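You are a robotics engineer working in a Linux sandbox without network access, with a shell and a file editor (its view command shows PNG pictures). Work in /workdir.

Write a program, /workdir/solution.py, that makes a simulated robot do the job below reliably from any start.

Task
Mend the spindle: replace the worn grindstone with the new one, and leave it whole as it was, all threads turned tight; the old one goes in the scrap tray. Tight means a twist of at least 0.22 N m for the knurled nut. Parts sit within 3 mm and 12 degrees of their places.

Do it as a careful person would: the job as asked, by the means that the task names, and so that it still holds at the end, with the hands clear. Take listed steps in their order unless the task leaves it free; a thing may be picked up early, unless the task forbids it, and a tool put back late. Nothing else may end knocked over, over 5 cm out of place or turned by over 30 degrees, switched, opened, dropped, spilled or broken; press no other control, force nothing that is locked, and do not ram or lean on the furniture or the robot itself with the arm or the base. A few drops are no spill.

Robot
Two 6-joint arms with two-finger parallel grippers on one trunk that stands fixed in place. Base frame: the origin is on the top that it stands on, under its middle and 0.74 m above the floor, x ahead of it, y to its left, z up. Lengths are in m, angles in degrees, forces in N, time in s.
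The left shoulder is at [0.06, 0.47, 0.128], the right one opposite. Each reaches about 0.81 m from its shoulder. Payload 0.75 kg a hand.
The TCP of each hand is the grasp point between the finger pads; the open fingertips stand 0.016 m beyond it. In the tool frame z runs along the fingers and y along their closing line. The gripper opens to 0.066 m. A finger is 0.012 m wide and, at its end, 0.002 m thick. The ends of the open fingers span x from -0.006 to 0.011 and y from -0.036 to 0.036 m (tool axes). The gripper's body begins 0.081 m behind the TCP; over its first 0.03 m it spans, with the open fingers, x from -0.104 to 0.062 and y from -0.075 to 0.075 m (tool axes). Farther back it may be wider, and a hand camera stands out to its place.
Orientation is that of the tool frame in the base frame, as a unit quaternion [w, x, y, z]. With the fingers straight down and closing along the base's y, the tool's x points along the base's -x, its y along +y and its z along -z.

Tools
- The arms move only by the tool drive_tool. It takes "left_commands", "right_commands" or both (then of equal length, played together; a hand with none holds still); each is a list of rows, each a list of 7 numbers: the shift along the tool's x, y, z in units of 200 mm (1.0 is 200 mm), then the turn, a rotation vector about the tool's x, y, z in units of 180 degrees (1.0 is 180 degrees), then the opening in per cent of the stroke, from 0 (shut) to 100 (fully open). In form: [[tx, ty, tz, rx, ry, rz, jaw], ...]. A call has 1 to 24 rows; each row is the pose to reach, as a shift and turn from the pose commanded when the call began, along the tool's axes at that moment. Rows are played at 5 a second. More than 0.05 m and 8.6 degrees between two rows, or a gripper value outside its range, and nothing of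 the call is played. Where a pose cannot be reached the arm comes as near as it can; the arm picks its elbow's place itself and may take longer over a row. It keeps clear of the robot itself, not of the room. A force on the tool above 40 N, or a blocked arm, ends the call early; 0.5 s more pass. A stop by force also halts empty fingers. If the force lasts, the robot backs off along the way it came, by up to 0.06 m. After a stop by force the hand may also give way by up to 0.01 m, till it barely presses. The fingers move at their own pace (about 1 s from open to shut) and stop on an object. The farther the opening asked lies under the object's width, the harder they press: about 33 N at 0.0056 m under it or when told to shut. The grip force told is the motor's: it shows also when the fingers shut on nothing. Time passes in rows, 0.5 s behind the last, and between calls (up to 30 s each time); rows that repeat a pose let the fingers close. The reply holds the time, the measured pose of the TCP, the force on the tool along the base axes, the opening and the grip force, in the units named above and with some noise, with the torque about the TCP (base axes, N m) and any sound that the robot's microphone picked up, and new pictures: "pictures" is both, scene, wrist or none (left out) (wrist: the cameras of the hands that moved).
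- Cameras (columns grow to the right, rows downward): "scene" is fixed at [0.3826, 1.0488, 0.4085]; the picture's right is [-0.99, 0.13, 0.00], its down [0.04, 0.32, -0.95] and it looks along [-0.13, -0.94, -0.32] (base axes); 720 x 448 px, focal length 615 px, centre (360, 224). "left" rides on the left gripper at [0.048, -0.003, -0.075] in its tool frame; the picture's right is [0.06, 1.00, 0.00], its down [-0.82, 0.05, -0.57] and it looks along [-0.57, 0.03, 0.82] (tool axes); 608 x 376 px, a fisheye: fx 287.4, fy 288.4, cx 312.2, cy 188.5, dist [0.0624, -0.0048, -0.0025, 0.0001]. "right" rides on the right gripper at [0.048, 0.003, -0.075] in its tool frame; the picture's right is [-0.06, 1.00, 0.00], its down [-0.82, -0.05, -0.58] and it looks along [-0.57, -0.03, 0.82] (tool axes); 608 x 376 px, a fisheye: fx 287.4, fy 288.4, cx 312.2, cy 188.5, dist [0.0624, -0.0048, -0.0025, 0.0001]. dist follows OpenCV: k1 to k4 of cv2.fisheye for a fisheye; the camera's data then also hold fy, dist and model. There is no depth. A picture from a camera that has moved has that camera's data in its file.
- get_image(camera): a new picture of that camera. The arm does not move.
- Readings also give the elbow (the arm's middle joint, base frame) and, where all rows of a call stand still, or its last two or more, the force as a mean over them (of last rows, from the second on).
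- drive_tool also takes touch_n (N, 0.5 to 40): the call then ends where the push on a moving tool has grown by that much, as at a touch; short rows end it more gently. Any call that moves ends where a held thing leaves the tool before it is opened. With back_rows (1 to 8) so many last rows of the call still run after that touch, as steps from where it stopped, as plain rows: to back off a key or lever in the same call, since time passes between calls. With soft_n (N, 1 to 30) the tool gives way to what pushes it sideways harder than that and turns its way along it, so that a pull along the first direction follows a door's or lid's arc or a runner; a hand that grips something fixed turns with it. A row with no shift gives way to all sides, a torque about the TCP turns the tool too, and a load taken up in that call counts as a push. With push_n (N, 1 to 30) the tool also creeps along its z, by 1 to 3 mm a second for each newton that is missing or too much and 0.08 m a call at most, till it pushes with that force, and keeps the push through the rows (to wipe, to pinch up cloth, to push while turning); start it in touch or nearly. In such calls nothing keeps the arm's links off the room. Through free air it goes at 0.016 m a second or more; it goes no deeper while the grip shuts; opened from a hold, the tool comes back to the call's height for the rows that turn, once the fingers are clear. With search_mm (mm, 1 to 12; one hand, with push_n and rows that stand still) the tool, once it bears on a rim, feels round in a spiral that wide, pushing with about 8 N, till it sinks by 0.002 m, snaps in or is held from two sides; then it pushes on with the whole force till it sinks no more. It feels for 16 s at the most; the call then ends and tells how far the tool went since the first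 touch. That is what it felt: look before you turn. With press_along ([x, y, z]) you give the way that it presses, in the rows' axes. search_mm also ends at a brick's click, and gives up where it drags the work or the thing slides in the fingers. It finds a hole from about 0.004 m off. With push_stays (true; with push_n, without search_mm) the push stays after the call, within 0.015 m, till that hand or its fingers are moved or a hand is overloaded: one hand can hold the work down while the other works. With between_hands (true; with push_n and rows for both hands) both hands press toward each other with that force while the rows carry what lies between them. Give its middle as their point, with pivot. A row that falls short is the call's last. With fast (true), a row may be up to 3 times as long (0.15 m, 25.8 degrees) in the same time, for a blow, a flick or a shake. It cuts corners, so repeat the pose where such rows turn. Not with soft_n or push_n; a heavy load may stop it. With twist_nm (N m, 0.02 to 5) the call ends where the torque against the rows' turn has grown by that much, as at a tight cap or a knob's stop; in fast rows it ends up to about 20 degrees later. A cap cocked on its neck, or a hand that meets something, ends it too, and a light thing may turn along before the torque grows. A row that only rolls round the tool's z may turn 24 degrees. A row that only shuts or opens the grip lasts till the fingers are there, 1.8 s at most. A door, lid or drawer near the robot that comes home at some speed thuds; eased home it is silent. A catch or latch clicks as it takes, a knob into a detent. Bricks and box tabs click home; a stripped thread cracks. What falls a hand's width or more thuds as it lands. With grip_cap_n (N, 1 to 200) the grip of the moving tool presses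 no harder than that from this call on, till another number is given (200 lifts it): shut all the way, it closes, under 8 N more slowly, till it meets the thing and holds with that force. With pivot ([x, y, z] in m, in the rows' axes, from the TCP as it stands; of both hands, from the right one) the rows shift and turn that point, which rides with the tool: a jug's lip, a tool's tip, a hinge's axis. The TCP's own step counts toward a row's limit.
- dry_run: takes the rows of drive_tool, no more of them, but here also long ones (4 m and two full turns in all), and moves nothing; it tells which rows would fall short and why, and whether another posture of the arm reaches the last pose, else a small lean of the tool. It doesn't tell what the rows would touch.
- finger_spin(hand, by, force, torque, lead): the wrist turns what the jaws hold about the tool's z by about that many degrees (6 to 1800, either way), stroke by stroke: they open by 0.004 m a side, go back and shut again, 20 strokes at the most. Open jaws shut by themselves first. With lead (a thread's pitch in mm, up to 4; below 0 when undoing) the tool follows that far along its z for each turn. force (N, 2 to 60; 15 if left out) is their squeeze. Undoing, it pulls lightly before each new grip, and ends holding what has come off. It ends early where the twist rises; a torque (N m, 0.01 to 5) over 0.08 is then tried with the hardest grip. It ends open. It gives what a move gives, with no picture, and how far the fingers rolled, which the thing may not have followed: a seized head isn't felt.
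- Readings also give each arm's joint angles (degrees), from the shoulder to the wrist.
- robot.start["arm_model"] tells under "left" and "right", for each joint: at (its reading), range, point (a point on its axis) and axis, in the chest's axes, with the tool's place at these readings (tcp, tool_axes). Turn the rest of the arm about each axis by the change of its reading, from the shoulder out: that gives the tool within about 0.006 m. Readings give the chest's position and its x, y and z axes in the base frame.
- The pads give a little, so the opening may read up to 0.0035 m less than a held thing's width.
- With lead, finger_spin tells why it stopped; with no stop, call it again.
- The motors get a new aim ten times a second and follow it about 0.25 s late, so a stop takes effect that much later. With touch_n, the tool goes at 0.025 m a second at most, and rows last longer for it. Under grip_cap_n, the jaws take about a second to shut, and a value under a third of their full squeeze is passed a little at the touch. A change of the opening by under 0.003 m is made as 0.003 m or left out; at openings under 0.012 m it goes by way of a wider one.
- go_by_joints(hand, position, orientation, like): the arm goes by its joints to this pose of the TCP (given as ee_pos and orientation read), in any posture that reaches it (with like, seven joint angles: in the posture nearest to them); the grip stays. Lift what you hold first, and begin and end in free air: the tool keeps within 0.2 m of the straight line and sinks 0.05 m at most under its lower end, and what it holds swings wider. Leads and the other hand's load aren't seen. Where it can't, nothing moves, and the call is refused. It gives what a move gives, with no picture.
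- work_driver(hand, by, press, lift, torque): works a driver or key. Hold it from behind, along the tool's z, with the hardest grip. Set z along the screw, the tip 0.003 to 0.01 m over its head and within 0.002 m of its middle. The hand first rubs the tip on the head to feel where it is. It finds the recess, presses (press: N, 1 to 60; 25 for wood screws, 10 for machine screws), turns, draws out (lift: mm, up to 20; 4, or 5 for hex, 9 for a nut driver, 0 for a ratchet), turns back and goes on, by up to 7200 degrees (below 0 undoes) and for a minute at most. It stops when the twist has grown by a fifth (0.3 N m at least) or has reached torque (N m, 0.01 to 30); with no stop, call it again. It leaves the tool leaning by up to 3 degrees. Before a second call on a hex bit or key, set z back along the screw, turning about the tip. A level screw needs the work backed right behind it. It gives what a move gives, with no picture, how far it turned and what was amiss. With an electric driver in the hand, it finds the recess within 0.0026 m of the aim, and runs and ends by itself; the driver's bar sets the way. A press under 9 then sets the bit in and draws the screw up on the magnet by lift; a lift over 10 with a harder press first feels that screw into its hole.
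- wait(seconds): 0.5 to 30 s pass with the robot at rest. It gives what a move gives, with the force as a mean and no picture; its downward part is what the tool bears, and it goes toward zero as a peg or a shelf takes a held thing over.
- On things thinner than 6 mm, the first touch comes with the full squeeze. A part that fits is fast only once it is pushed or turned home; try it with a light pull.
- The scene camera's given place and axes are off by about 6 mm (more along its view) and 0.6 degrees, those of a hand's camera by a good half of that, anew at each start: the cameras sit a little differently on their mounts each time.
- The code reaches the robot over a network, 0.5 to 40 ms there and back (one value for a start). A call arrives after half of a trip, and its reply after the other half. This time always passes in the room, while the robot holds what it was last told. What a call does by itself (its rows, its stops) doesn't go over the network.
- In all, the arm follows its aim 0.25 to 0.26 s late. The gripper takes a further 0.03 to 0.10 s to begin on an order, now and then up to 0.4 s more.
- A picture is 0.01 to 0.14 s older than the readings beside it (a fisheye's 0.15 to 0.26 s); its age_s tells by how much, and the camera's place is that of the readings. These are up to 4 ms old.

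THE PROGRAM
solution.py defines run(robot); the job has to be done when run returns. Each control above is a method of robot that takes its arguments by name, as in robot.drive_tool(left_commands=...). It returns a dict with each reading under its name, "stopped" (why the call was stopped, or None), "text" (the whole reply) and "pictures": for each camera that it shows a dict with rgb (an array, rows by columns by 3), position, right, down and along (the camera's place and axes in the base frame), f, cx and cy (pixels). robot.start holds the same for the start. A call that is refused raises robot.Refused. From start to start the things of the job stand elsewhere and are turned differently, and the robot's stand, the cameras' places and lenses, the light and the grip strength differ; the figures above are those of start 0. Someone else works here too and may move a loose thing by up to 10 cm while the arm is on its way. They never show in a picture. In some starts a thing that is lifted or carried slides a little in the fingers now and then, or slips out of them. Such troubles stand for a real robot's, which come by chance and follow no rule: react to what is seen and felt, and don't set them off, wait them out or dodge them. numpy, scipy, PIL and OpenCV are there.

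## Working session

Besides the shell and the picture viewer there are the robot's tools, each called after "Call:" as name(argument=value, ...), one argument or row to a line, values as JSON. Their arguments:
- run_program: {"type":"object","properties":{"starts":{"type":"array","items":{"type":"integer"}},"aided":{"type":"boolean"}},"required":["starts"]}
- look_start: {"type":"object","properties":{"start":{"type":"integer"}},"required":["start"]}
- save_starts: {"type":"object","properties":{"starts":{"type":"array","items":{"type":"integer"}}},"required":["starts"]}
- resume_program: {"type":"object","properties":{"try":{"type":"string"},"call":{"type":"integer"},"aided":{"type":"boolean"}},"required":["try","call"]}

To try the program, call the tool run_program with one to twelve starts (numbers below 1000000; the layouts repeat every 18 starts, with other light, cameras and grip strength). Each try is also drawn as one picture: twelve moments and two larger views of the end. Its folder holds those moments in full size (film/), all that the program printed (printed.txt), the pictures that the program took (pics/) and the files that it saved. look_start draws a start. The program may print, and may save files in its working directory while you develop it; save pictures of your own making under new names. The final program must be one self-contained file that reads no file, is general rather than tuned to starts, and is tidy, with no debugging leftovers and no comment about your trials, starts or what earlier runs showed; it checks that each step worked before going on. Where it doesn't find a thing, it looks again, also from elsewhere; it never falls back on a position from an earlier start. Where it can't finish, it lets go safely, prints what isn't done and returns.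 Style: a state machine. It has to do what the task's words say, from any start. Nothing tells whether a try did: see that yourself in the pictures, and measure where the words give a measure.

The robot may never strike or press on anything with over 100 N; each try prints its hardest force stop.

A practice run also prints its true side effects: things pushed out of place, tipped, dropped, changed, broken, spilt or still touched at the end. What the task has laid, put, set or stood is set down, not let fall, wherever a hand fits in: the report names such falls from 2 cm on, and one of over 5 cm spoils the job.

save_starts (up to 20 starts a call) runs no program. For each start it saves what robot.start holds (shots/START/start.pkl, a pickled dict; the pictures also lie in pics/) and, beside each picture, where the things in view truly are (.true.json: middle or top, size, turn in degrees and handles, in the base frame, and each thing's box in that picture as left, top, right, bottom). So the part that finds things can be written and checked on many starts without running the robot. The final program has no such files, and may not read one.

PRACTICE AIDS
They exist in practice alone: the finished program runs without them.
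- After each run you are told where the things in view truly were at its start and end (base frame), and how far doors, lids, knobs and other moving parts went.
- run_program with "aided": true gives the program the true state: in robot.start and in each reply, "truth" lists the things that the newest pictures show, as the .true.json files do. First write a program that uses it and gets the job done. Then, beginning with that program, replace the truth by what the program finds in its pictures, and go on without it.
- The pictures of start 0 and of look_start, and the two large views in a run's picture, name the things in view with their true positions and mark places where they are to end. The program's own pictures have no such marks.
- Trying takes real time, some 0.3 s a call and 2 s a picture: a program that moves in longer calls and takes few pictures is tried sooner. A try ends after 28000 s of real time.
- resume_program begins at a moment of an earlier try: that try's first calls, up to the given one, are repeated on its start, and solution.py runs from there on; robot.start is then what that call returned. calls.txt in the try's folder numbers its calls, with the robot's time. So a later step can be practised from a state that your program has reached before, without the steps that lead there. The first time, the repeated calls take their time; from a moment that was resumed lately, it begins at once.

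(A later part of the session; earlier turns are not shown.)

```bash
cd /workdir; cat dev/x2.py; cat dev/wrap.py; cat dev/build.sh dev/resume.sh
```

```text
def run(robot):
    j = _Un(open('/workdir/runs/024_start2/snap_22_take_hold.pkl', 'rb')).load(); SPY.n = 22; g = j.guard; arm = j.worker
    stance, foot = g.stance, g.foot
    j.take_hold(arm, g, lambda: upright(g.foot - foot) @ stance); seat = arm.pose()
    def say(tag): print(tag, _mm((arm.pose() - seat)[:3, 3]), f'{angle_between(arm.pose(), seat):.1f}', arm.read('wrist_force'), arm.reading.get('heard'), arm.read('width'))
    def truth(): arm.photo(); print(SPY.truth['wheel guard'])
    def up(n):
        for k in range(n):
            arm.move(0.003); say('up')
            if arm.height() - seat[2, 3] > 0.006: break
    def down(limit):
        arm.move(0.004); arm.settle(raised(seat, 0.004)); arm.lower(raised(seat, -0.01)); say('lowered'); truth()
        for k in range(22):
            if arm.read('wrist_force')[2] > limit or arm.reading.get('heard'): break
            arm.steer(raised(seat, (arm.height() - seat[2, 3]) - 0.0025)); say('push')
            if k % 4 == 3: truth()
        truth()
    up(20); down(33); up(25); truth(); down(0)
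    arm.set_fingers(g.opening); arm.move(0.04); truth()


# ---- dev wrapper
import pickle as _pk, sys as _sys, traceback as _tb, builtins as _bi, time as _time
np.set_printoptions(precision=4, suppress=True, linewidth=170)
RESUME = None
_out = open('out.txt', 'w'); _LOG = []; _DEPTH = [0]; _NP = [0]
def print(*a):
    line = ' '.join(str(x) for x in a)
    _out.write(f'{SPY.n:4d} {SPY.t:6.1f} ' + ' ' * _DEPTH[0] + line + '\n'); _out.flush()
    if line.startswith(('Trouble', 'Not done')): _bi.print(SPY.n, line)
class _Spy:
    def __init__(s, robot):
        s._r = robot; s.start = robot.start; s.Refused = robot.Refused; s.n = 0; s.t = 0; s.truth = {}; s.seen = {}; s.pic = 0
        s.note(robot.start)
    def note(s, r):
        s.t = r.get('t', s.t)
        if r.get('pictures'): s.pic = s.n
        for t in r.get('truth', []):
            if 'centre' in t: s.truth[t['name']] = t; s.seen[t['name']] = s.pic
    def __getattr__(s, name):
        def call(**kw):
            t0 = _time.time(); r = getattr(s._r, name)(**kw); s.n += 1; s.note(r); r['real'] = _time.time() - t0
            f = _sys._getframe(1); st = []
            while f is not None:
                if f.f_code.co_name != 'traced': st.append(f.f_code.co_name)
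                f = f.f_back
            _LOG.append((s.n, name, st[:8], kw, dict(r)))
            if r.get('stopped') or r.get('heard'): print('** stopped:', r.get('stopped'), 'heard:', r.get('heard'))
            return r
        return call
_NAMES = {'worn stone': 'worn grindstone', 'new stone': 'new grindstone', 'flange': 'clamp flange', 'nut': 'knurled nut', 'guard': 'wheel guard'}
def _mm(v): return '(' + ','.join(f'{1000 * x:.1f}' for x in v) + ')'
def _err(part, foot):
    t = SPY.truth.get(_NAMES[part.name])
    if not t: return ''
    c = np.array(t['centre']); c[2] = t['foot_top_z'][0]
    return f" err{_mm(foot - c)} tilt {t.get('tilt')} yaw {t.get('yaw')}" + ('' if SPY.seen[_NAMES[part.name]] == SPY.pic else ' stale')
def _desc(p): return f"{_mm(p[:3, 3])} y{heading(-p[:3, 0]):.0f}/l{np.degrees(np.arcsin(p[2, 0])):.0f}"
def _short(a):
    if isinstance(a, Part): return a.name
    if isinstance(a, Arm): return a.side
    if isinstance(a, np.ndarray) and a.shape == (4, 4): return _desc(a) if a[2, 2] < 0 else f'{_mm(a[:3, 3])}@{heading(a[:3, 0]):.0f}'
    if isinstance(a, np.ndarray) and a.shape == (3,): return _mm(a)
    if isinstance(a, (float, np.floating)): return f'{a:.4g}'
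    if isinstance(a, tuple): return '(' + ', '.join(_short(x) for x in a) + ')'
    if isinstance(a, (str, int, bool, np.bool_, np.integer, State)) or a is None: return str(a)
    return '.'
def _trace(owner, name, after=None, enter=True):
    if (name not in globals()) if owner is None else not hasattr(owner, name): return
    fn = globals()[name] if owner is None else getattr(owner, name)
    def traced(*a, **k):
        shown = ' '.join(_short(x) for x in a if not isinstance(x, Job))
        if enter: print(name, shown)
        if _DEPTH[0] == 0 and owner is Job: _snap(a[0], name)
        _DEPTH[0] += 1
        try: r = fn(*a, **k)
        finally: _DEPTH[0] -= 1
        if after or not enter or r is not None: print(('= ' if enter else name + ' ' + shown + ' = ') + _short(r), after(r, *a, **k) if after else '')
        return r
    if owner is None: globals()[name] = traced
    else: setattr(owner, name, traced)
class _Pk(_pk.Pickler):
    def persistent_id(s, o):
        if o is SPY: return 'robot'
        if isinstance(o, Photo): return 'none'
        if isinstance(o, dict) and 'rgb' in o: return 'none'
        if isinstance(o, type) and o.__name__ in globals() and globals()[o.__name__] is o: return 'g:' + o.__name__
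class _Un(_pk.Unpickler):
    def persistent_load(s, i): return SPY if i == 'robot' else None if i == 'none' else globals()[i[2:]]
def _snap(job, name):
    with open(f'snap_{SPY.n}_{name}.pkl', 'wb') as f: _Pk(f).dump(job)
def _install():
    for s in State:
        _trace(Job, s.name.lower())
    for n in 'recover leave look_at seek face_guard take bring fit_on lay_in_tray park set_down check_seated check_tray retire_'.split(): _trace(Job, n)
    _trace(Job, 'take_hold', lambda r, j, arm, part, *a: f"w {arm.read('width')} hold {_mm(arm.hold[:3, 3])}")
    _trace(Job, 'spot', lambda r, j, ph, part, *a, **k: _mm(part.foot) + _err(part, part.foot), False)
    _trace(Job, 'track', lambda r, j, ph, part, *a, **k: _mm(part.foot) + _err(part, part.foot), False)
    _trace(Job, 'check_hold', lambda r, j, arm, part, *a, **k: 'hold ' + _mm(arm.hold[:3, 3]) + f" w {arm.read('width')}" + _err(part, (arm.pose() @ arm.hold)[:3, 3]), False)
    _trace(Job, 'let_go', None, False)
    _trace(Job, 'choose_grip', None, False); _trace(Job, 'choose_spot', None, False)
    _trace(Job, 'choose_stances', lambda r, j: f'{j.worker.side} stroke {j.stroke} lean {j.nut_lean} ' + ' '.join(_desc(p.stance) for p in j.parts[:4]) + f' spindle {_short(j.room.spindle)}' + _err(j.guard, j.guard.foot) + f' tray {_short(j.room.tray)} leaflet {_short(j.room.leaflet)} spots {len(j.room.spots)} offs {np.round(np.degrees(j.worker.offsets), 1)}', False)
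    _trace(Job, 'turn_nut', lambda r, j, *a, **k: f'foot {_mm(j.nut.foot)} T {j.worker.twist():.2f} F {j.worker.read("wrist_force")} w {j.worker.read("width")}' + _err(j.nut, j.nut.foot), False)
    _trace(Job, 'nut_comes_up', None, False)
    _trace(Arm, 'settle', lambda r, arm, pose: 'miss ' + _mm((arm.pose() - pose)[:3, 3]) + f' {angle_between(arm.pose(), pose):.1f}deg', False)
    _trace(Arm, 'lower', lambda r, arm, pose, *a, **k: 'miss ' + _mm((arm.pose() - pose)[:3, 3]) + f' F {arm.read("wrist_force")}', False)
    _trace(Room, 'travel', lambda r, room, arm, pose, *a, **k: 'miss ' + _mm((arm.pose() - pose)[:3, 3]), False)
    _trace(Calibration, 'learn', None, False)
    _trace(None, 'fit_part', None, False)
_run = run
def run(robot):
    global SPY
    SPY = _Spy(robot); _pk.dump(dict(robot.start), open('start.pkl', 'wb')); _install(); t0 = _time.time()
    try:
        if RESUME:
            job = _Un(open(RESUME, 'rb')).load(); _, n, name = RESUME.split('/')[-1][:-4].split('_', 2); SPY.n = int(n)
            job.setbacks = dict.fromkeys(State, 0); job.state = State[name.upper()]; job.run()
        else: _run(SPY)
    except BaseException:
        print(_tb.format_exc()); _bi.print(_tb.format_exc()[-600:])
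    finally:
        _pk.dump(_LOG, open('log.pkl', 'wb'))
        _bi.print('calls', SPY.n, 't', SPY.t, 'real', round(_time.time() - t0), 'from', _time.strftime('%H:%M:%S', _time.gmtime(t0)), 'cpu', round(_time.process_time()))
#!/bin/bash
# build.sh            -> final solution.py
# build.sh dev [file] -> with the logging wrapper (and an optional experiment that redefines run)
cd /workdir
cat dev/src/*.py > solution.py
if [ "$1" = dev ]; then cat $2 dev/wrap.py >> solution.py; fi
python3 -m py_compile solution.py && rm -rf __pycache__ && wc -l solution.py
#!/bin/bash
# resume.sh <snapshot file>
cd /workdir; dev/build.sh dev; sed -i "s#^RESUME = None#RESUME = '$(realpath $1)'#" solution.py
```

```bash
cd /workdir; cat dev/src/a_geometry.py dev/src/b_photo.py
```

```text
"""Change the grindstone of the spindle.

Guard, nut and flange are taken off and parked on the table, the worn stone goes into the
scrap tray, and the new stone, flange, nut and guard are fitted again.  Every move is aimed
with the hand cameras.  Lengths are in metres, joint angles in radians, other angles in
degrees, and poses are 4 x 4 matrices.
"""
from dataclasses import dataclass, field
from enum import Enum

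import cv2
import numpy as np
from scipy.signal import fftconvolve
from scipy.spatial.transform import Rotation


class Setback(Exception):
    """A step did not work out; it may be tried again."""


# ---------------------------------------------------------------------------------- geometry

UP = np.array([0.0, 0.0, 1.0])


def about(axis, radians):
    """Rotation matrices about a coordinate axis (0, 1 or 2), for any array of angles."""
    i, j = (axis + 1) % 3, (axis + 2) % 3
    matrix = np.zeros(np.shape(radians) + (3, 3))
    matrix[..., axis, axis] = 1
    matrix[..., i, i] = matrix[..., j, j] = np.cos(radians)
    matrix[..., j, i] = np.sin(radians)
    matrix[..., i, j] = -np.sin(radians)
    return matrix


def frame(rotation, position):
    shape = np.broadcast_shapes(np.shape(rotation)[:-2], np.shape(position)[:-1])
    pose = np.zeros(shape + (4, 4))
    pose[..., :3, :3], pose[..., :3, 3], pose[..., 3, 3] = rotation, position, 1
    return pose


def upright(position, yaw=0.0):
    return frame(about(2, np.radians(yaw)), position)


def inverse(pose):
    return np.linalg.inv(pose)


def apply(pose, points):
    return points @ np.swapaxes(pose[..., :3, :3], -1, -2) + pose[..., None, :3, 3]


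def raised(pose, height):
    return upright(np.multiply.outer(height, UP)) @ pose


def nudge(step):
    """The pose of a small step: a rotation vector, then a shift."""
    return frame(Rotation.from_rotvec(step[:3]).as_matrix(), step[3:])


def step_of(pose):
    return np.r_[Rotation.from_matrix(pose[:3, :3]).as_rotvec(), pose[:3, 3]]


def spread(degrees, metres):
    """Covariance of a step, from its standard deviations."""
    return np.diag(np.r_[np.radians(degrees) * np.ones(3), metres * np.ones(3)] ** 2)


def distance(a, b):
    """Distance on the table's plane."""
    a, b = np.asarray(a), np.asarray(b)
    return np.hypot(a[..., 0] - b[..., 0], a[..., 1] - b[..., 1])


def wrapped(degrees):
    return (degrees + 180) % 360 - 180


def grid(xs, ys, z=0.0):
    """Points of a level grid, indexed [y, x]."""
    x, y = np.meshgrid(xs, ys)
    return np.dstack([x, y, np.full(x.shape, z)])


def span(half, step):
    count = int(round(half / step))
    return np.arange(-count, count + 1) * step


def heading(vector):
    return np.degrees(np.arctan2(vector[..., 1], vector[..., 0]))


def angle_between(a, b):
    """Degrees by which the orientations of poses differ."""
    trace = (a[..., :3, :3] * b[..., :3, :3]).sum(axis=(-1, -2))
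    return np.degrees(np.arccos(np.clip((trace - 1) / 2, -1, 1)))


def hand_pose(point, yaw, lean, at=np.zeros(3)):
    """Tool pose with the fingers down and the place `at` of the tool frame at `point`.

    The hand leans about its closing line, the wrist moving toward the heading `yaw`."""
    rotation = about(2, np.radians(yaw)) @ about(1, np.radians(np.add(lean, 180)))
    return frame(rotation, point - (rotation @ np.asarray(at)[..., None])[..., 0])


# -------------------------------------------------------------------------------- kinematics

UPPER_ARM, FOREARM, WRIST_TO_TCP = np.hypot(0.06, 0.3), 0.3, 0.2
ELBOW_BEND = np.arctan2(0.06, 0.3)


def elbow_of(shoulder, q):
    link = about(2, q[..., 0]) @ about(1, q[..., 1] + ELBOW_BEND)
    return shoulder + UPPER_ARM * link[..., 2]


def pose_of(shoulder, q):
    forearm = about(2, q[..., 0]) @ about(1, q[..., 1] + q[..., 2])
    tool = forearm @ about(2, q[..., 3]) @ about(1, q[..., 4]) @ about(2, q[..., 5])
    wrist = elbow_of(shoulder, q) + FOREARM * forearm[..., 2]
    return frame(tool, wrist + WRIST_TO_TCP * tool[..., 2])


def joints_of(shoulder, pose):
    """Elbow-up joint angles for tool poses; the arm is stretched where they are too far."""
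    x, y, z = np.moveaxis(pose[..., :3, 3] - WRIST_TO_TCP * pose[..., :3, 2] - shoulder, -1, 0)
    cosine = (x * x + y * y + z * z - UPPER_ARM ** 2 - FOREARM ** 2) / (2 * UPPER_ARM * FOREARM)
    elbow = np.arccos(np.clip(cosine, -1, 1))
    swing = np.arctan2(y, x)
    tip = np.arctan2(np.hypot(x, y), z) - np.arctan2(FOREARM * np.sin(elbow),
                                                     UPPER_ARM + FOREARM * np.cos(elbow))
    w = np.swapaxes(about(2, swing) @ about(1, tip + elbow), -1, -2) @ pose[..., :3, :3]
    return np.stack([swing, tip - ELBOW_BEND, elbow + ELBOW_BEND,
                     np.arctan2(w[..., 1, 2], w[..., 0, 2]),
                     np.arccos(np.clip(w[..., 2, 2], -1, 1)),
                     np.arctan2(w[..., 2, 1], -w[..., 2, 0])], axis=-1)


# ---------------------------------------------------------------------------------- pictures

def camera_pose(picture):
    u, _, v = np.linalg.svd(np.array([picture['right'], picture['down'], picture['along']]).T)
    return frame(u @ v, np.array(picture['position']))


def blur(image, sigma):
    return cv2.GaussianBlur(image.astype(np.float32), (0, 0), sigma)


def slopes(image):
    return (cv2.Sobel(image, cv2.CV_32F, 1, 0, scale=1 / 8),
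            cv2.Sobel(image, cv2.CV_32F, 0, 1, scale=1 / 8))


def sample(image, pixels, border=cv2.BORDER_REPLICATE):
    """Interpolated values of an image at an array of pixel positions."""
    flat = pixels.reshape(len(pixels), -1, 2).astype(np.float32)
    values = cv2.remap(image, flat, None, cv2.INTER_LINEAR, borderMode=border)
    return values.reshape(pixels.shape[:-1] + image.shape[2:])


def colour_share(rgb, colour):
    """How clearly pixels are red, yellow or blue, from 0 to 1."""
    r, g, b = np.moveaxis(rgb, -1, 0)
    excess = {'red': r - np.maximum(g, b) - np.maximum(g - b, 0),
              'yellow': np.minimum(r, g) - b - 0.3 * abs(r - g),
              'blue': b - r}[colour]
    return np.clip((excess / (rgb.max(axis=-1) + 15) - 0.1) / 0.15, 0, 1).astype(np.float32)


class Photo:
    """A hand camera's picture, with the camera's pose and the pixels the fingers leave free."""

    def __init__(self, picture, pose):
        self.pose = pose
        self.focus = np.array([picture['f'], picture['fy']])
        self.middle = np.array([picture['cx'], picture['cy']])
        self.bend = np.r_[picture['dist'][::-1], 1]
        self.rgb = blur(picture['rgb'], 0.8)
        self.free = np.zeros(self.rgb.shape[:2], np.float32)
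        self.free[4:-4, 4:-4] = 1
        grey = self.rgb.mean(axis=2)
        slope = np.linalg.norm(np.dstack(slopes(self.rgb)), axis=2)
        self.grain = 1 + 1.5 * float(np.percentile(slope[grey >= np.median(grey)], 35))

    def pixels(self, points):
        x, y, z = np.tensordot(self.pose[:3, :3].T, points - self.pose[:3, 3], (1, -1))
        radius = np.sqrt(x * x + y * y) + 1e-12
        angle = np.minimum(np.arctan2(radius, z), 1.5)
        scale = angle * np.polyval(self.bend, angle * angle) / radius
        return np.stack([x * scale, y * scale], axis=-1) * self.focus + self.middle

    def shows(self, pixels):
        return sample(self.free, pixels, cv2.BORDER_CONSTANT) > 0.5

    def pixel_size(self, point):
        return np.linalg.norm(point - self.pose[:3, 3]) / self.focus[0]


# An outline is an array of edge points: position, direction of the edge, and contrast
# (1 where the thing is known to be darker than what lies around it, else 0).

def circle(radius, z, count=48, centre=(0, 0), contrast=0):
    angle = np.linspace(0, 2 * np.pi, count, endpoint=False)
    c, s, one = np.cos(angle), np.sin(angle), np.ones(count)
    return np.c_[centre[0] + radius * c, centre[1] + radius * s, z * one, -s, c, 0 * one,
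                 contrast * one]


def segment(start, end, count, contrast=0):
    way = np.subtract(end, start)
    points = start + np.outer((np.arange(count) + 0.5) / count, way)
    return np.c_[points, np.tile(np.r_[way / np.linalg.norm(way), contrast], (count, 1))]


def project(photo, outline, pose):
    """Pixel positions of an outline and its outward normals in the picture."""
    pixels = photo.pixels(apply(pose, outline[:, :3]))
    along = photo.pixels(apply(pose, outline[:, :3] + 1e-4 * outline[:, 3:6])) - pixels
    along /= np.linalg.norm(along, axis=1, keepdims=True)
    return pixels, np.c_[-along[:, 1], along[:, 0]]


def edge_strength(change, contrast):
    """Strength of colour changes across edges (axes: edge point, trial, colour)."""
    signed = np.maximum(change.sum(axis=-1), 0) / np.sqrt(3)
    return np.where(contrast[:, None] > 0, signed, np.linalg.norm(change, axis=-1))


def best_shift(photo, pixels, normals, contrast, reach):
    """The shift in pixels that lays the most outline points on edges."""
    shifts = grid(span(reach, 1), span(reach, 1))[..., :2].reshape(-1, 2)
    across, down = (sample(slope, pixels[:, None] + shifts) for slope in slopes(blur(photo.rgb, 1)))
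    change = across * normals[:, None, :1] + down * normals[:, None, 1:]
    askew = np.linalg.norm(across * normals[:, None, 1:] - down * normals[:, None, :1], axis=-1)
    strength = edge_strength(change, contrast)
    score = (strength / (strength + 2 * askew + 2 * photo.grain)).mean(axis=0)
    return shifts[np.argmax(score * (1 - 0.1 * (shifts ** 2).sum(axis=1) / reach ** 2))]


def nearest_edges(photo, pixels, normals, contrast, reach):
    """For each outline point: how far along its normal an edge lies, and how clear it is."""
    steps = span(reach + 1, 0.5)
    line = pixels[:, None] + steps[:, None] * normals[:, None]
    aside = 1.2 * normals[:, None, ::-1] * [1, -1]
    profile = sum(sample(photo.rgb, line + k * aside) for k in (-1, 0, 1)) / 3
    strength = edge_strength((profile[:, 3:] - profile[:, :-3]) / 1.5, contrast)
    steps = steps[:-3] + 0.75
    left, mid, right = strength[:, :-2], strength[:, 1:-1], strength[:, 2:]
    peaks = mid * (mid >= left) * (mid >= right)
    pick = np.arange(len(pixels)), np.argmax(peaks * np.exp(-(steps[1:-1] / reach) ** 2), axis=1)
    a, b, c = left[pick], mid[pick], right[pick]
    offset = steps[1:-1][pick[1]] + 0.25 * np.clip((c - a) / (2 * b - a - c + 1e-6), -1, 1)
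    return offset, np.clip(peaks[pick] / photo.grain - 0.7, 0, 1.5) / 1.5


@dataclass
class Fit:
    pose: np.ndarray
    step: np.ndarray
    cov: np.ndarray
    match: np.ndarray
    shown: np.ndarray

    def quality(self, which=slice(None)):
        return self.match[which].sum() / max(self.shown[which].sum(), 8)


def align(photo, outline, pose, cov, search=0, pieces=1, start=np.zeros(6)):
    """Move `pose` by a step of prior covariance `cov` till the outline lies on edges.

    With `search`, each of the outline's `pieces` is first sought within so many pixels."""
    step, prior, contrast = start, np.linalg.inv(cov), outline[:, 6]
    posterior = cov

    def linearised():
        at = [photo.pixels(apply(pose @ nudge(step + d), outline[:, :3]))
              for d in np.r_[np.zeros((1, 6)), 1e-5 * np.eye(6)]]
        return at[0], np.stack([(moved - at[0]) / 1e-5 for moved in at[1:]], axis=-1)

    def solve(targets, normals, weight, slack):
        nonlocal step, posterior
        for _ in range(4):
            pixels, jacobian = linearised()
            miss = ((targets - pixels) * normals).sum(axis=1)
            rows = np.einsum('ni,nij->nj', normals, jacobian)
            trust = weight / (1 + (miss / slack) ** 2)
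            posterior = np.linalg.inv(prior + rows.T @ (trust[:, None] * rows))
            step = step + posterior @ (rows.T @ (trust * miss) - prior @ step)
        return miss

    if search:
        pixels, normals = project(photo, outline, pose @ nudge(step))
        shown = photo.shows(pixels)
        for piece in np.array_split(np.arange(len(outline)), pieces):
            used = piece[shown[piece]]
            if len(used):
                pixels[piece] += best_shift(photo, pixels[used], normals[used], contrast[used], search)
        solve(pixels, normals, shown / 4, 50)
    for reach in (5, 3.5, 2.5, 2):
        pixels, normals = project(photo, outline, pose @ nudge(step))
        shown = photo.shows(pixels)
        offset, clarity = nearest_edges(photo, pixels, normals, contrast, reach)
        miss = solve(pixels + offset[:, None] * normals, normals, clarity * shown, reach / 3)
    return Fit(pose @ nudge(step), step, posterior, clarity * shown * (abs(miss) < 1), shown)
```

```bash
cd /workdir; cat dev/src/c_things.py
```

```text
# ------------------------------------------------------------------- the things and their looks

FINGERTIP = 0.016               # beyond the TCP
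PAD_MIDDLE = 0.0025             # along the tool's x
FINGER_HALF = 0.005
FULL_OPENING = 0.066
CORNERS = np.array([[-1, -1], [1, -1], [1, 1], [-1, 1]])
PLATE_HALF, PLATE_TOP = np.array([0.0788, 0.0636]), 0.012
SCREW_PLACE = np.array([0.0664, 0.0513])
SHAFT_RADIUS, SHAFT_TOP = 0.006, 0.1115
GUARD_GAP = 55                  # half the angle of its open side
TRAY_HALF, TRAY_RIM, TRAY_FLOOR = np.array([0.065, 0.055]), 0.022, 0.004
LEAFLET_HALF, LEAFLET_TOP, LEAFLET_SLOPE = np.array([0.21, 0.0965]), 0.265, 2.0


@dataclass(eq=False)
class Part:
    """A round part of the spindle.  Its own frame has the origin in the middle of its foot."""
    name: str
    tiers: tuple                # radius and top height of its cylinders, from the widest up
    rings: tuple                # radius and height of the circles that show from above
    steps: tuple                # and of those that show only on the near side
    colour: tuple               # colour, and the radius and height at which it shows
    bite: float                 # how far the fingertips go below its top
    opening: float              # of the fingers, before they shut on it
    seat: float                 # height of its foot on the spindle
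    place: str = 'spindle'      # or 'table', 'hand', 'tray', 'lost'
    foot: np.ndarray = field(default_factory=lambda: np.zeros(3))
    yaw: float = 0.0            # the guard is open toward its -y
    home: np.ndarray = None     # its pose on the spindle
    stance: np.ndarray = None   # the pose of the hand that holds it there
    relays: int = 0             # how often it was set down for a new grip

    @property
    def radius(self):
        return self.tiers[0][0]

    @property
    def height(self):
        return self.tiers[-1][1]

    @property
    def width(self):
        return 2 * self.tiers[-1][0]

    @property
    def pose(self):
        return upright(self.foot, self.yaw)

    def outline(self):
        return np.vstack([circle(r, z, 16 + int(1500 * r)) for r, z in self.rings + self.steps])

    def hull(self):
        """Points on the rims of its foot and its top."""
        rims = ((self.radius, 0), (self.radius / 2, 0)) + self.tiers
        return np.vstack([circle(r, z, 12)[:, :3] for r, z in rims])

    def grip(self, foot, yaw, lean):
        """The tool pose in which the middle of the pads meets it."""
        tilt = np.radians(lean)
        depth = (self.bite - FINGER_HALF * abs(np.sin(tilt))) / 2
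        pad = np.multiply.outer(FINGERTIP - depth / np.cos(tilt), UP) + [PAD_MIDDLE, 0, 0]
        return hand_pose(foot + np.multiply.outer(self.height - depth, UP), yaw, lean, pad)


def spindle_parts():
    """The stack from the bottom up, and the new stone."""
    stone = dict(tiers=((0.029, 0.025),), rings=((0.029, 0.025), (0.0205, 0.025), (0.0075, 0.025)),
                 steps=(), bite=0.018, opening=FULL_OPENING, seat=0.061)
    return (Part('worn stone', colour=None, **stone),
            Part('flange', tiers=((0.02, 0.0047), (0.0135, 0.014)),
                 rings=((0.02, 0.0047), (0.0135, 0.014), (0.007, 0.014)), steps=((0.0135, 0.0047),),
                 colour=None, bite=0.007, opening=0.036, seat=0.086),
            Part('nut', tiers=((0.0167, 0.014),), rings=((0.0167, 0.014), (0.0063, 0.014)),
                 steps=(), colour=('yellow', 0.012, 0.014), bite=0.01, opening=0.048, seat=0.1),
            Part('guard', tiers=((0.0385, 0.112), (0.013, 0.135)),
                 rings=((0.0385, 0.1112), (0.013, 0.1336)), steps=((0.013, 0.1172),),
                 colour=('red', 0.028, 0.115), bite=0.013, opening=0.048, seat=PLATE_TOP),
            Part('new stone', colour=('blue', 0.015, 0.025), place='lost', **stone))


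def finger_corners(width, side):
    """Corners of a finger's end in the tool frame, from its back round the tip to its pad."""
    y = width / 2 + 0.0003
    return np.array([[0.013, y + 0.008, -0.005], [0.0081, y + 0.0016, FINGERTIP],
                     [0.0081, y, FINGERTIP], [-0.002, y, FINGERTIP],
                     [-0.0055, y, -0.005]]) * [1, side, 1]


def finger_outline():
    edges = []
    for side in (-1, 1):
        corners = finger_corners(FULL_OPENING, side)[::side]
        for a, b in (corners[0:2], corners[3:5], corners[1:3] if side < 0 else corners[2:4]):
            edges.append(segment(a + (b - a) / 10, b - (b - a) / 10, 14, contrast=1))
    return np.vstack(edges)


def mask_fingers(photo, width):
    """Mark the fingers in a photo whose pose is given in the tool frame."""
    height, breadth = photo.free.shape
    for side in (-1, 1):
        corners = finger_corners(width, side)
        corners[[0, 4]] += 2 * (corners[[0, 4]] - corners[[1, 3]])
        edge = photo.pixels(corners)
        border = 0 if side < 0 else breadth
        shape = np.int32(np.r_[edge, [[edge[4, 0], height], [border, height],
                                      [border, min(edge[0, 1], edge[1, 1] + 15)]]])
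        cv2.fillPoly(photo.free, [shape], 0)
        cv2.polylines(photo.free, [shape], True, 0, 7)


def mask_part(photo, part, pose):
    shape = cv2.convexHull(np.int32(photo.pixels(apply(pose, part.hull()))))
    cv2.fillPoly(photo.free, [shape], 0)
    cv2.polylines(photo.free, [shape], True, 0, 15)


def unhidden(outline, photo, pose, tiers):
    """The points of an outline that no cylinder (radius, top height) on its axis hides."""
    points = outline[:, :3]
    sight = apply(inverse(pose), photo.pose[None, :3, 3]) - points
    nearest = -(points * sight)[:, :2].sum(axis=1) / (sight[:, :2] ** 2).sum(axis=1)
    hidden, own = np.zeros(len(points), bool), distance(points, [0, 0])
    for radius, top in tiers:
        share = np.clip(nearest, 0, np.maximum((top - points[:, 2]) / sight[:, 2], 0))
        passing = distance(points + share[:, None] * sight, [0, 0])
        hidden |= (passing < np.minimum(radius + 0.001, own - 1e-5)) & (points[:, 2] < top - 0.0015)
    return outline[~hidden]


def ring_map(photo, points, cell, radii):
    """How well circles of these radii round each point of a level grid lie on edges."""
    pixels = photo.pixels(points)
    across, down = slopes(blur(sample(photo.rgb, pixels), 0.9))
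    floor = (2 * photo.grain) ** 2
    weight = photo.shows(pixels) / ((across ** 2 + down ** 2).sum(axis=2) + floor)
    directions = ((across + 1j * down) ** 2).sum(axis=2) * weight
    maps = []
    for radius in radii:
        x, y, _ = np.moveaxis(grid(*[span(radius + 3 * cell, cell)] * 2), -1, 0)
        band = np.exp(-0.5 * ((np.hypot(x, y) - radius) / max(0.7 * cell, 0.02 * radius)) ** 2)
        kernel = np.complex64(band / band.sum() * np.exp(-2j * np.arctan2(y, x)))
        maps.append(fftconvolve(directions, kernel, 'same').real)
    return maps


def shows_colour(photo, part, poses):
    """Share of the visible top that has the part's colour, or none if the part has none."""
    name, radius, height = part.colour or (None, 0.8 * part.rings[1][0], part.height)
    pixels = photo.pixels(apply(poses, circle(radius, height, 16)[:, :3]))
    rgb, shown = sample(photo.rgb, pixels), photo.shows(pixels)
    if name:
        share = colour_share(rgb, name)
    else:
        share = np.min([1 - colour_share(rgb, other) for other in ('red', 'blue')], axis=0)
    return (share * shown).sum(axis=-1) / np.maximum(shown.sum(axis=-1), 8)


def part_guesses(photo, part, near, reach, count=4):
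    """Likely poses of a part that stands at the height of `near`, the best first."""
    cell = np.clip(photo.pixel_size(near + part.height * UP), 0.0006, 0.0014)
    offsets = span(reach + part.radius, cell)
    feet = grid(offsets, offsets) + near
    maps = []
    for height in {z for _, z in part.rings}:
        maps += ring_map(photo, feet + height * UP, cell, [r for r, z in part.rings if z == height])
    score = np.exp(np.log(np.maximum(maps, 0.03)).mean(axis=0)).astype(np.float32)
    peaks = (score == cv2.dilate(score, np.ones((9, 9)))) & (score > 0.07)
    peaks &= distance(feet, near) <= reach
    if not peaks.any():
        return []
    poses = upright(feet[peaks])
    score = score[peaks] * shows_colour(photo, part, poses)
    return [(score[k], poses[k]) for k in np.argsort(-score)[:count] if score[k] > 0.05]


def fit_part(photo, part, pose, cov, search=0):
    """Refine the pose of a part, with `cov` for its top.  Returns it and a quality up to 1."""
    shaft = ((SHAFT_RADIUS, SHAFT_TOP - pose[2, 3]),) if part.place == 'spindle' else ()
    outline = unhidden(part.outline(), photo, pose, part.tiers + shaft)
    outline[:, 2] -= part.height
    top = upright(part.height * UP)
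    fit = align(photo, outline, pose @ top, cov, search)
    pose = fit.pose @ inverse(top)
    radii = np.linalg.norm(outline[:, :2], axis=1)
    weakest = min(fit.quality(np.isclose(radii, radius)) for radius, _ in part.rings)
    colour = min(1, 2 * shows_colour(photo, part, pose[None])[0])
    return pose, colour * min(1, 2 * fit.shown.mean()) * (2 * fit.quality() + weakest) / 3


def guard_fit(photo, guard, foot, yaws):
    """For each yaw: how well the guard's open side then agrees with the red of its wall."""
    wall = np.array([circle(guard.radius, z, 120)[:, :3] for z in (0.012, 0.024, 0.036)])
    sight = photo.pose[:2, 3] - foot[:2] - wall[0, :, :2]
    facing = (sight * wall[0, :, :2]).sum(axis=1) / np.linalg.norm(sight, axis=1) / guard.radius
    pixels = photo.pixels(wall + foot)
    red = (2 * sample(colour_share(photo.rgb, 'red'), pixels) - 1) * photo.shows(pixels)
    is_open = abs(wrapped(heading(wall[0]) - np.c_[yaws] + 90)) < GUARD_GAP
    return np.where(is_open, -1, 1) @ (red.mean(axis=0) * np.maximum(facing - 0.2, 0))


def plate_outline(photo, pose, guard):
    """What a camera sees of the edges of the plate and of the guard on it."""
    corners = np.c_[PLATE_HALF * CORNERS, np.full(4, PLATE_TOP)]
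    eye = apply(inverse(pose), photo.pose[None, :3, 3])[0]
    edges = [circle(0.0045, 0.0135, 12, screw, contrast=1) for screw in SCREW_PLACE * CORNERS]
    for a, b in zip(corners, np.roll(corners, -1, axis=0)):
        if np.cross(b - a, eye - a)[2] > -0.0005:
            edges.append(segment(a + (b - a) / 20, b - (b - a) / 20, 24))
    edges.append(guard.outline() + [0, 0, guard.seat, 0, 0, 0, 0])
    return unhidden(np.vstack(edges), photo, pose, [(r, guard.seat + z) for r, z in guard.tiers])


def plate_guess(photo, axis):
    """The pose of the plate, but for half a turn, from the place of its axis."""
    cell = 0.0015
    offsets = span(0.125, cell)
    pixels = photo.pixels(grid(offsets, offsets, PLATE_TOP) + axis)
    shown = photo.shows(pixels)
    grey = np.log(sample(photo.rgb, pixels).mean(axis=2) + 20)
    spots = np.clip(blur(grey, 5) - blur(grey, 1.5), 0, 0.4) * shown
    edges = [blur(np.tanh(abs(slope) * 30) * shown, 1) for slope in slopes(blur(grey, 1))]
    shifts = grid(span(0.012, cell), span(0.012, cell)).reshape(-1, 3)
    screws, corners = (np.c_[half * CORNERS, np.zeros(4)] for half in (SCREW_PLACE, PLATE_HALF))
    rim = np.vstack([segment(a, b, 12) for a, b in zip(corners, np.roll(corners, -1, axis=0))])
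    best = (-1, None)
    for yaw in range(0, 180, 2):
        poses = upright(shifts, yaw)
        at_screws, at_rim = (apply(poses, p[:, :3])[..., :2] / cell + len(offsets) // 2
                             for p in (screws, rim))
        way = abs(rim[:, 3:6] @ poses[0, :3, :3].T)
        on_edge = sample(edges[0], at_rim) * way[:, 1] + sample(edges[1], at_rim) * way[:, 0]
        score = sample(spots, at_screws).sum(axis=1) + on_edge.mean(axis=1)
        if score.max() > best[0]:
            best = score.max(), upright(axis + shifts[score.argmax()], yaw)
    return best[1]


def find_tray(photo, near, reach):
    """The tray's pose, and the share of it that was seen."""
    cell = 0.002 + reach / 150
    offsets = span(reach + 0.09, cell)
    points = grid(offsets + near[0], offsets + near[1], TRAY_RIM - 0.004)
    pixels = photo.pixels(points)
    yellow = sample(colour_share(photo.rgb, 'yellow'), pixels)
    evidence = (2 * yellow - 1) * photo.shows(pixels)
    patch = grid(span(0.09, cell), span(0.09, cell))
    aside = 0.1 * distance(points, near) + (distance(points, near) > reach)
    best = (None, -1)
    for yaw in range(0, 180, 6):
        inside = (abs(patch @ about(2, np.radians(yaw)))[..., :2] < TRAY_HALF).all(axis=2)
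        score = fftconvolve(evidence, np.float32(inside / inside.sum()), 'same')
        k = np.unravel_index(np.argmax(score - aside), score.shape)
        if score[k] > best[1]:
            best = upright(points[k] * [1, 1, 0], yaw), score[k]
    return best


def print_map(photo, known):
    """1 where a photo shows print on bright paper, -1 where not, 0 over the known things."""
    def morphed(image, operation, size):
        disc = cv2.getStructuringElement(cv2.MORPH_ELLIPSE, (size, size))
        return cv2.morphologyEx(np.uint8(image), operation, disc).astype(np.float32)

    shown = photo.free.copy()
    for points in known:
        cv2.fillPoly(shown, [cv2.convexHull(np.int32(photo.pixels(points)))], 0)
    grey = photo.rgb.mean(axis=2)
    bright = 0.6 * np.percentile(grey[shown > 0], 75)
    ink = False
    for size, contrast in ((13, 0.07), (95, 0.3)):
        paper = morphed(grey * shown, cv2.MORPH_CLOSE, size)
        ink |= (paper - grey > contrast * paper + 2 * photo.grain) & (paper > bright)
    filled = morphed(morphed(ink * shown, cv2.MORPH_CLOSE, 45), cv2.MORPH_OPEN, 9)
    return blur((2 * filled - 1) * shown, 2)


def find_leaflet(photos, spindle, known):
    """The pose of the leaflet's stand, which faces the spindle; None where none is near."""
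    (half, depth), top = LEAFLET_HALF, LEAFLET_TOP
    x, z, _ = grid(np.linspace(0.015 - half, half - 0.015, 13),
                   np.linspace(0.012, top - 0.012, 8)).reshape(-1, 3).T
    face = np.c_[x, z / LEAFLET_SLOPE - depth, z]
    around = np.r_[face[:13] - [0, 0.015, 0.012], face[::13] - [0.025, 0, 0],
                   face[12::13] + [0.025, 0, 0]]
    points = np.r_[face, around]
    weights = np.r_[np.ones(len(face)), -np.ones(len(around))] / len(face)
    maps = [print_map(photo, known) for photo in photos]

    def scores(poses):
        total, placed = np.zeros(len(poses)), apply(poses, points)
        for photo, printed in zip(photos, maps):
            eye = apply(inverse(poses), photo.pose[None, :3, 3])[:, 0] - face.mean(axis=0)
            facing = np.clip(eye @ [0, -LEAFLET_SLOPE, 1] / np.linalg.norm(eye, axis=1), 0, 1)
            seen = sample(printed, photo.pixels(placed), cv2.BORDER_CONSTANT)
            total += facing * (seen @ weights)
        return total

    places = grid(span(0.6, 0.025), span(0.6, 0.025)).reshape(-1, 3)
    places = places[abs(distance(places, [0, 0]) - 0.38) < 0.22]
    poses = np.vstack([upright(places + spindle, heading(places) - 90 + turn)
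                       for turn in span(48, 12)])
    for step in (0.012, 0.005):
        best = poses[np.argmax(scores(poses))]
        shifts = grid(span(3 * step, step), span(3 * step, step)).reshape(-1, 3)
        poses = best @ np.vstack([upright(shifts, turn) for turn in span(900 * step, 300 * step)])
    score = scores(poses)
    return poses[np.argmax(score)] if score.max() > 0.3 else None


def bare_table(photos, spindle, points):
    """Which points of a grid some photo shows to be plain table top, like that at the spindle."""
    bare = np.zeros(points.shape[:2], bool)
    for photo in photos:
        pixels = photo.pixels(points)
        shade = np.log(blur(sample(photo.rgb, pixels), 0.8) + 10)
        plain = photo.shows(pixels) & (np.hypot(*slopes(shade)).max(axis=2) < 0.035)
        plain &= distance(points, photo.pose[:3, 3]) < 1.5 * photo.pose[2, 3]
        near = plain & (abs(distance(points, spindle) - 0.14) < 0.04)
        if near.sum() > 100:
            change = shade - np.median(shade[near], axis=0)
            alike = (np.ptp(change, axis=2) < 0.05) & (abs(change.mean(axis=2)) < 0.3)
            bare |= plain & alike
    return bare
```

```bash
cd /workdir; cat dev/src/d_arm.py dev/src/e_room.py
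```

```text
# ---------------------------------------------------------------------------------------- arm

ROW_TURN = 8.0                  # the most that a plain row may turn
SWING_INWARD = 76.7             # farther toward the middle, the arm would meet the trunk
PLAY = np.radians([0.3, 0.7, 0.75, 0.25, 0.4, 0.15])    # lost motion where a joint reverses


class Arm:
    """One arm.  Its poses are true ones: the readings corrected by the learnt joint offsets."""

    def __init__(self, robot, side):
        self.robot, self.side, self.reading = robot, side, robot.start
        self.sign = 1 if side == 'left' else -1
        model = robot.start['arm_model'][side]
        self.shoulder = np.add(robot.start['chest position'], model['point'][1])
        self.limits = np.radians(np.delete(model['range'], 2, axis=0))
        self.limits[0] = np.sort(self.sign * np.radians([-SWING_INWARD, 100]))
        self.limits[2, 0] = ELBOW_BEND + np.radians(12)
        self.rest_pose = hand_pose([0.3, 0.42 * self.sign, 0.325], 0, 0)
        self.given_mount = inverse(self.read_pose()) @ camera_pose(robot.start['pictures'][side])
        self.mount = self.given_mount
        self.offsets = np.zeros(6)
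        self.aim = self.read_joints()
        self.slack = np.zeros(6)    # where each joint's aim stands within its play
        self.opening = FULL_OPENING
        self.load = None            # the part in the hand
        self.hold = np.eye(4)       # and its pose in the tool frame

    def read(self, name):
        return self.reading[f'{self.side}_{name}']

    def read_pose(self):
        w, x, y, z = self.read('orientation')
        return frame(Rotation.from_quat([x, y, z, w]).as_matrix(), np.array(self.read('ee_pos')))

    def read_joints(self):
        return joints_of(self.shoulder, self.read_pose())

    def pose(self):
        return pose_of(self.shoulder, self.read_joints() + self.offsets)

    def height(self):
        return self.pose()[2, 3]

    def twist(self):
        """The torque on the tool about its own axis."""
        return np.dot(self.read('ft_torque'), self.read_pose()[:3, 2])

    def joints_for(self, pose):
        return joints_of(self.shoulder, pose) - self.offsets

    def leeway(self, q):
        """Degrees to the nearest joint limit."""
        return np.degrees(np.minimum(q - self.limits[:, 0], self.limits[:, 1] - q).min(axis=-1))

    def drive(self, aims, **options):
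        """Play one row for each set of joint aims.  Returns whether a twist limit ended it."""
        poses = pose_of(self.shoulder, np.asarray(aims))
        while len(poses):
            base = inverse(pose_of(self.shoulder, self.aim))
            steps = np.array([step_of(base @ pose) for pose in poses[:24]])
            steps = steps[np.cumsum(np.linalg.norm(steps[:, :3], axis=1) > 2.8) == 0]
            rows = np.c_[steps[:, 3:] / 0.2, steps[:, :3] / np.pi,
                         np.full(len(steps), 100 * self.opening / FULL_OPENING)]
            options[f'{self.side}_commands'] = rows.tolist()
            self.reading = self.robot.drive_tool(**options)
            stop = self.reading['stopped']
            if stop or 'out of reach' in self.reading['text']:
                self.aim, self.slack = self.read_joints(), np.zeros(6)
                if stop and 'twist_nm' in options and 'torque grew' in stop:
                    return True
                raise Setback(f'the {self.side} arm did not get there: {stop or "out of reach"}')
            self.aim, poses = joints_of(self.shoulder, poses[len(steps) - 1]), poses[len(steps):]
        return False

    def follow(self, path, pace=0.035, turn=ROW_TURN, rest=0, **options):
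        """Make the joints read as a path says, by `pace` metres and `turn` degrees a row.

        The aims lead by as much as the joints trail now, and take up the play at reversals."""
        trail, corners = self.aim - self.slack - self.read_joints(), [self.aim]
        for q, change in zip(path, np.diff(np.vstack([self.read_joints(), path]), axis=0)):
            moves = abs(change) > np.radians(0.08)
            self.slack = np.where(moves, np.sign(change) * PLAY / 2, self.slack)
            corners.append(q + trail + self.slack)
        fine = np.linspace(corners[:-1], corners[1:], 12, axis=1).reshape(-1, 6)
        poses = pose_of(self.shoulder, fine)
        shifts = np.linalg.norm(np.diff(poses[:, :3, 3], axis=0), axis=1)
        turns = angle_between(poses[:-1], poses[1:])
        time = np.r_[0, np.cumsum(np.maximum(shifts / pace, turns / turn) + 1e-9)]
        moments = np.linspace(0, time[-1], int(np.ceil(time[-1])) + 1)[1:]
        rows = np.array([np.interp(moments, time, joint) for joint in fine.T]).T
        if turn > ROW_TURN:
            options['fast'] = True
        return self.drive(np.r_[rows, np.tile(rows[-1], (rest, 1))], **options)

    def move(self, rise, degrees=0.0, axis=np.zeros(3), **options):
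        """Raise the tool, and turn it about the vertical through the point `axis`."""
        count = int(max(abs(rise) / 0.01, abs(degrees) / 8)) + 1
        share = np.arange(1, count + 1) / count
        change = upright(axis + np.outer(share, rise * UP), share * degrees) @ upright(-axis)
        path = self.joints_for(change @ self.pose())
        if self.leeway(path).min() < min(0, self.leeway(self.read_joints()) - 0.5):
            raise Setback(f'the {self.side} arm is at the end of its reach')
        return self.follow(path, **options)

    def steer(self, pose):
        """One step toward a pose nearby."""
        self.follow([0.2 * self.read_joints() + 0.8 * self.joints_for(pose)], pace=0.01)

    def settle(self, pose):
        """Come down to a pose from just above it, till the tool is well centred there."""
        for attempt in range(5):
            for height in (0.01, 0.004, -0.001):
                self.steer(raised(pose, height))
            if distance(self.pose()[:3, 3], pose[:3, 3]) < 0.0007 + 0.0002 * attempt:
                return

    def lower(self, pose, push=5.0):
        """Go on down to a pose in short steps.  Returns whether something holds the tool up.

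        That shows as a push of more than `push` newtons, or as a step that gets nowhere."""
        forces = []
        for _ in range(60):
            height, aim = self.height(), self.aim
            step = min(height - pose[2, 3] + 0.0005, 0.005)
            if step < 0.0017:
                break
            self.steer(raised(pose, height - pose[2, 3] - step))
            share = np.clip((height - self.height()) / (0.8 * step), 0, 1)
            force = self.read('wrist_force')[2]
            if forces and (force > np.median(forces) + push or (step > 0.0035 and share < 0.3)):
                self.drive([aim + share * (self.aim - aim)])
                return True
            forces.append(force)
        return False

    def set_fingers(self, opening):
        self.opening = opening
        self.drive([self.aim] * 2)

    def grips(self, part):
        return self.opening == 0 and -0.004 < self.read('width') - part.width < 0.0025

    def place_photo(self, photo):
        photo.pose = pose_of(self.shoulder, photo.joints + self.offsets) @ self.mount
        return photo

    def photo_of(self, picture):
        photo = Photo(picture, self.mount)
        mask_fingers(photo, self.read('width'))
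        photo.joints = joints_of(self.shoulder, camera_pose(picture) @ inverse(self.given_mount))
        return self.place_photo(photo)

    def picture(self):
        return self.robot.get_image(camera=self.side)['pictures'][self.side]

    def photo(self):
        return self.photo_of(self.picture())

    def fit_mount(self, pictures):
        """Find how the camera sits on the hand from the outline of the open fingers."""
        brightest = np.max([picture['rgb'] for picture in pictures], axis=0)
        photo = Photo(dict(pictures[0], rgb=brightest), self.given_mount)
        fit = align(photo, finger_outline(), np.eye(4), spread(0.25, 0.003), 28, pieces=2)
        if fit.quality() < 0.7:
            raise Setback(f'the {self.side} camera does not show the fingertips')
        self.mount = inverse(fit.pose) @ self.given_mount


class Calibration:
    """Kalman filter for the arms' joint offsets and the spindle's pose, fed with its pictures."""

    def __init__(self, arms, guard):
        self.arms, self.guard = arms, guard
        self.state = np.zeros(15)
        self.cov = np.diag(np.r_[np.radians([0.8, 0.8, 1, 2, 2, 3.5] * 2), 0.04, 0.04, 0.2] ** 2)
        self.last_joints = {}

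    def spindle(self, state=None):
        x, y, yaw = (self.state if state is None else state)[12:]
        return upright([x, y, 0], np.degrees(yaw))

    def learn(self, arm, photo, near):
        """Take in a photo that may show the guarded spindle near a point.  Returns if it did."""
        guesses = part_guesses(arm.place_photo(photo), self.guard, near, 0.09, 1)
        if not guesses or guesses[0][0] < 0.15:
            return False
        guess = plate_guess(photo, guesses[0][1][:3, 3] * [1, 1, 0])
        if not self.last_joints:
            self.state[12:] = *guess[:2, 3], np.radians(heading(guess[:3, 0]))
        own = 6 * self.arms.index(arm) + np.arange(6)
        cov = self.cov.copy()
        moved = np.linalg.norm(photo.joints - self.last_joints.get(arm, photo.joints))
        cov[own, own] += np.radians(0.02 + 0.15 * moved) ** 2

        def seen(state):
            camera = pose_of(arm.shoulder, photo.joints + state[own]) @ arm.mount
            return inverse(camera) @ self.spindle(state)

        slope = np.array([step_of(inverse(seen(self.state)) @ seen(self.state + d)) / 1e-5
                          for d in 1e-5 * np.eye(15)]).T
        prior = slope @ cov @ slope.T + spread(0.05, 0.0002)
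        pose = self.spindle()
        start = min((step_of(inverse(pose) @ guess @ upright(np.zeros(3), yaw))
                     for yaw in (0, 180)), key=np.linalg.norm)
        outline = plate_outline(photo, pose @ nudge(start), self.guard)
        fit = align(photo, outline, pose, prior, search=10, start=start)
        if fit.quality() < 0.55 or fit.match.sum() < 80:
            return False
        gain = cov @ slope.T @ np.linalg.inv(prior)
        self.state = self.state + gain @ fit.step
        self.cov = cov - gain @ (prior - fit.cov) @ gain.T
        self.last_joints[arm] = photo.joints
        for k, each in enumerate(self.arms):
            each.offsets = self.state[6 * k:6 * k + 6]
        return True


# --------------------------------------------------------------------------------------- room

YAWS = np.arange(-180, 180, 10)
LEANS = np.arange(-20, 41, 5)
LINK_RADIUS = 0.035
CLEAR_HEIGHT = SHAFT_TOP + 0.023    # of a carried part's foot over the spindle


@dataclass
class Block:
    """An obstacle: an upright box with rounded corners, or a wedge with its ridge along x."""
    pose: np.ndarray
    radius: float
    top: float
    half: tuple = (0, 0)
    ridge: float = None         # where the wedge is highest, along y

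    def gap(self, points):
        local = (points - self.pose[:3, 3]) @ self.pose[:3, :3]
        aside = np.maximum(abs(local[..., :2]) - self.half, 0)
        gap = np.maximum(np.hypot(aside[..., 0], aside[..., 1]) - self.radius,
                         local[..., 2] - self.top)
        for side in (-1, 1) if self.ridge else ():
            normal = np.array([0, side * self.top, self.half[1] - side * self.ridge])
            beyond = (local - [0, self.ridge, self.top]) @ normal / np.linalg.norm(normal)
            gap = np.maximum(gap, beyond - self.radius)
        return gap

    def hull(self, margin):
        rings = [circle(self.radius + margin, z, 12, corner)[:, :3]
                 for corner in CORNERS * self.half for z in (0, min(self.top, 0.2))]
        return apply(self.pose, np.vstack(rings))


def arm_spheres(arm, q, opening):
    """Middles and radii of spheres that cover the hand and the arm."""
    fingers = [(PAD_MIDDLE, side * (opening / 2 + out), z, radius) for side in (-1, 1)
               for out, z, radius in ((0.002, 0.01, 0.006), (0.007, -0.008, 0.01),
                                      (0.012, -0.03, 0.017), (0.018, -0.06, 0.026))]
    body = [(x, y, -0.101, 0.022) for x in (-0.085, -0.02, 0.045) for y in (-0.056, 0, 0.056)]
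    back = [(x, y, -0.15, 0.04) for x in (-0.065, 0.035) for y in (-0.035, 0.035)]
    hand = np.array(fingers + body + back + [(0.06, 0, -0.085, 0.028), (0, 0, -WRIST_TO_TCP, 0.05)])
    middles = apply(pose_of(arm.shoulder, q), hand[:, :3])
    wrist, elbow = middles[..., -1:, :], elbow_of(arm.shoulder, q)[..., None, :]
    links = (elbow + np.c_[[0, 0.25, 0.5, 0.75]] * (wrist - elbow),
             elbow + np.c_[[0.2, 0.4]] * (arm.shoulder - elbow))
    return np.concatenate([middles, *links], axis=-2), np.r_[hand[:, 3], [LINK_RADIUS] * 6]


class Room:
    """What is known to stand on the table, and how the arms keep clear of it."""

    def __init__(self, arms, parts):
        self.arms, self.parts = arms, parts
        self.spindle = self.tray = self.leaflet = None
        self.ground = LEAFLET_TOP - 0.01    # the hands stay above this till the leaflet is placed
        self.spots = np.zeros((0, 3))       # on bare table

    def blocks(self, ignoring=()):
        blocks = [Block(np.eye(4), 0.05, 1.0)]
        for arm in self.arms:
            base = upright(arm.shoulder * [1, 1, 0])
            blocks += [Block(base, 0.1, 0.02), Block(base, 0.075, 0.18)]
        if self.spindle is not None:
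            rest = self.spindle @ upright([0, -0.0465, 0])
            blocks += [Block(self.spindle, 0, 0.015, PLATE_HALF), Block(self.spindle, 0.027, 0.061),
                       Block(self.spindle, 0.008, SHAFT_TOP), Block(rest, 0, 0.063, (0.014, 0.0115))]
        if self.tray is not None and 'tray' not in ignoring:
            blocks.append(Block(self.tray, 0, TRAY_RIM, TRAY_HALF))
        if self.leaflet is not None:
            ridge = LEAFLET_TOP / LEAFLET_SLOPE - LEAFLET_HALF[1]
            blocks.append(Block(self.leaflet, 0.005, LEAFLET_TOP, LEAFLET_HALF, ridge))
        for part in self.parts:
            if part.place not in ('hand', 'lost') and part not in ignoring:
                blocks += [Block(part.pose, radius, top) for radius, top in part.tiers]
        return blocks

    def gaps(self, points, ignoring=()):
        return np.min([block.gap(points) for block in self.blocks(ignoring)], axis=0)

    def arm_gaps(self, arm, q, opening, ignoring=()):
        middles, radii = arm_spheres(arm, q, opening)
        over_ground = middles[..., 2] + 0.005 - np.where(radii == LINK_RADIUS, 0, self.ground)
        return np.minimum(self.gaps(middles, ignoring), over_ground) - radii, radii

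    def cost(self, arm, poses, opening=FULL_OPENING, ignoring=()):
        """How awkward tool poses are; infinite where the arm cannot take them."""
        q = arm.joints_for(poses)
        leeway, cost = arm.leeway(q), np.full(poses.shape[:-2], np.inf)
        within = leeway > 1.4
        gaps, radii = self.arm_gaps(arm, q[within], opening, ignoring)
        cramped = (np.maximum(1 - gaps / np.minimum(2 * radii, 0.04), 0) ** 2).sum(axis=-1)
        cost[within] = np.where(gaps.min(axis=-1) > 0, cramped, np.inf)
        return cost + np.maximum(1 - leeway / 6, 0) ** 2 + 0.3 * (q[..., 5] / np.pi) ** 2

    def handling_cost(self, arm, part, poses, foot, ignoring=()):
        """The cost of holding a part that stands at `foot`, and of lifting it from there."""
        ignoring = [part, *ignoring]
        lean = np.degrees(np.arcsin(poses[..., 2, 0]))
        return ((lean / np.where(lean < 0, 12, 22)) ** 2 + self.cost(arm, poses, part.opening, ignoring)
                + self.cost(arm, raised(poses, CLEAR_HEIGHT - foot[2]), part.width, ignoring))

    def clearance(self, arm, path):
        """The least gap that the arm and its load keep on a path."""
        gap = self.arm_gaps(arm, path, arm.read('width'))[0].min()
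        if arm.load:
            points = apply(pose_of(arm.shoulder, path + arm.offsets) @ arm.hold, arm.load.hull())
            gap = min(gap, self.gaps(points).min(), points[..., 2].min())
        return gap

    def travel(self, arm, pose):
        """Take an arm straight up as far as needed, across, and straight down to a pose."""
        columns = []
        for end in (arm.pose(), pose):
            q = arm.joints_for(raised(end, np.arange(0, 0.4, 0.01)))
            leeway = arm.leeway(q)
            columns.append((end[2, 3], q[np.cumsum(leeway < min(0.8, leeway[0] - 0.1)) == 0]))
        routes = []
        for level in np.arange(0, 0.42, 0.01):
            up, down = (q[:1 + max(0, round((level - z) / 0.01))] for z, q in columns)
            across = np.linspace(up[-1], down[-1], 40)
            gap = self.clearance(arm, across)
            routes.append((min(gap, 0.025) - 0.02 * level, gap, up, np.r_[across[1:], down[::-1]]))
            if gap > 0.025:
                break
        _, gap, up, onward = max(routes, key=lambda route: route[0])
        if gap < 0.004:
            raise Setback(f'the {arm.side} arm finds no free way')
        if len(up) > 1:
            arm.follow(up[1:], pace=0.02)
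        arm.follow(onward, rest=2)
```

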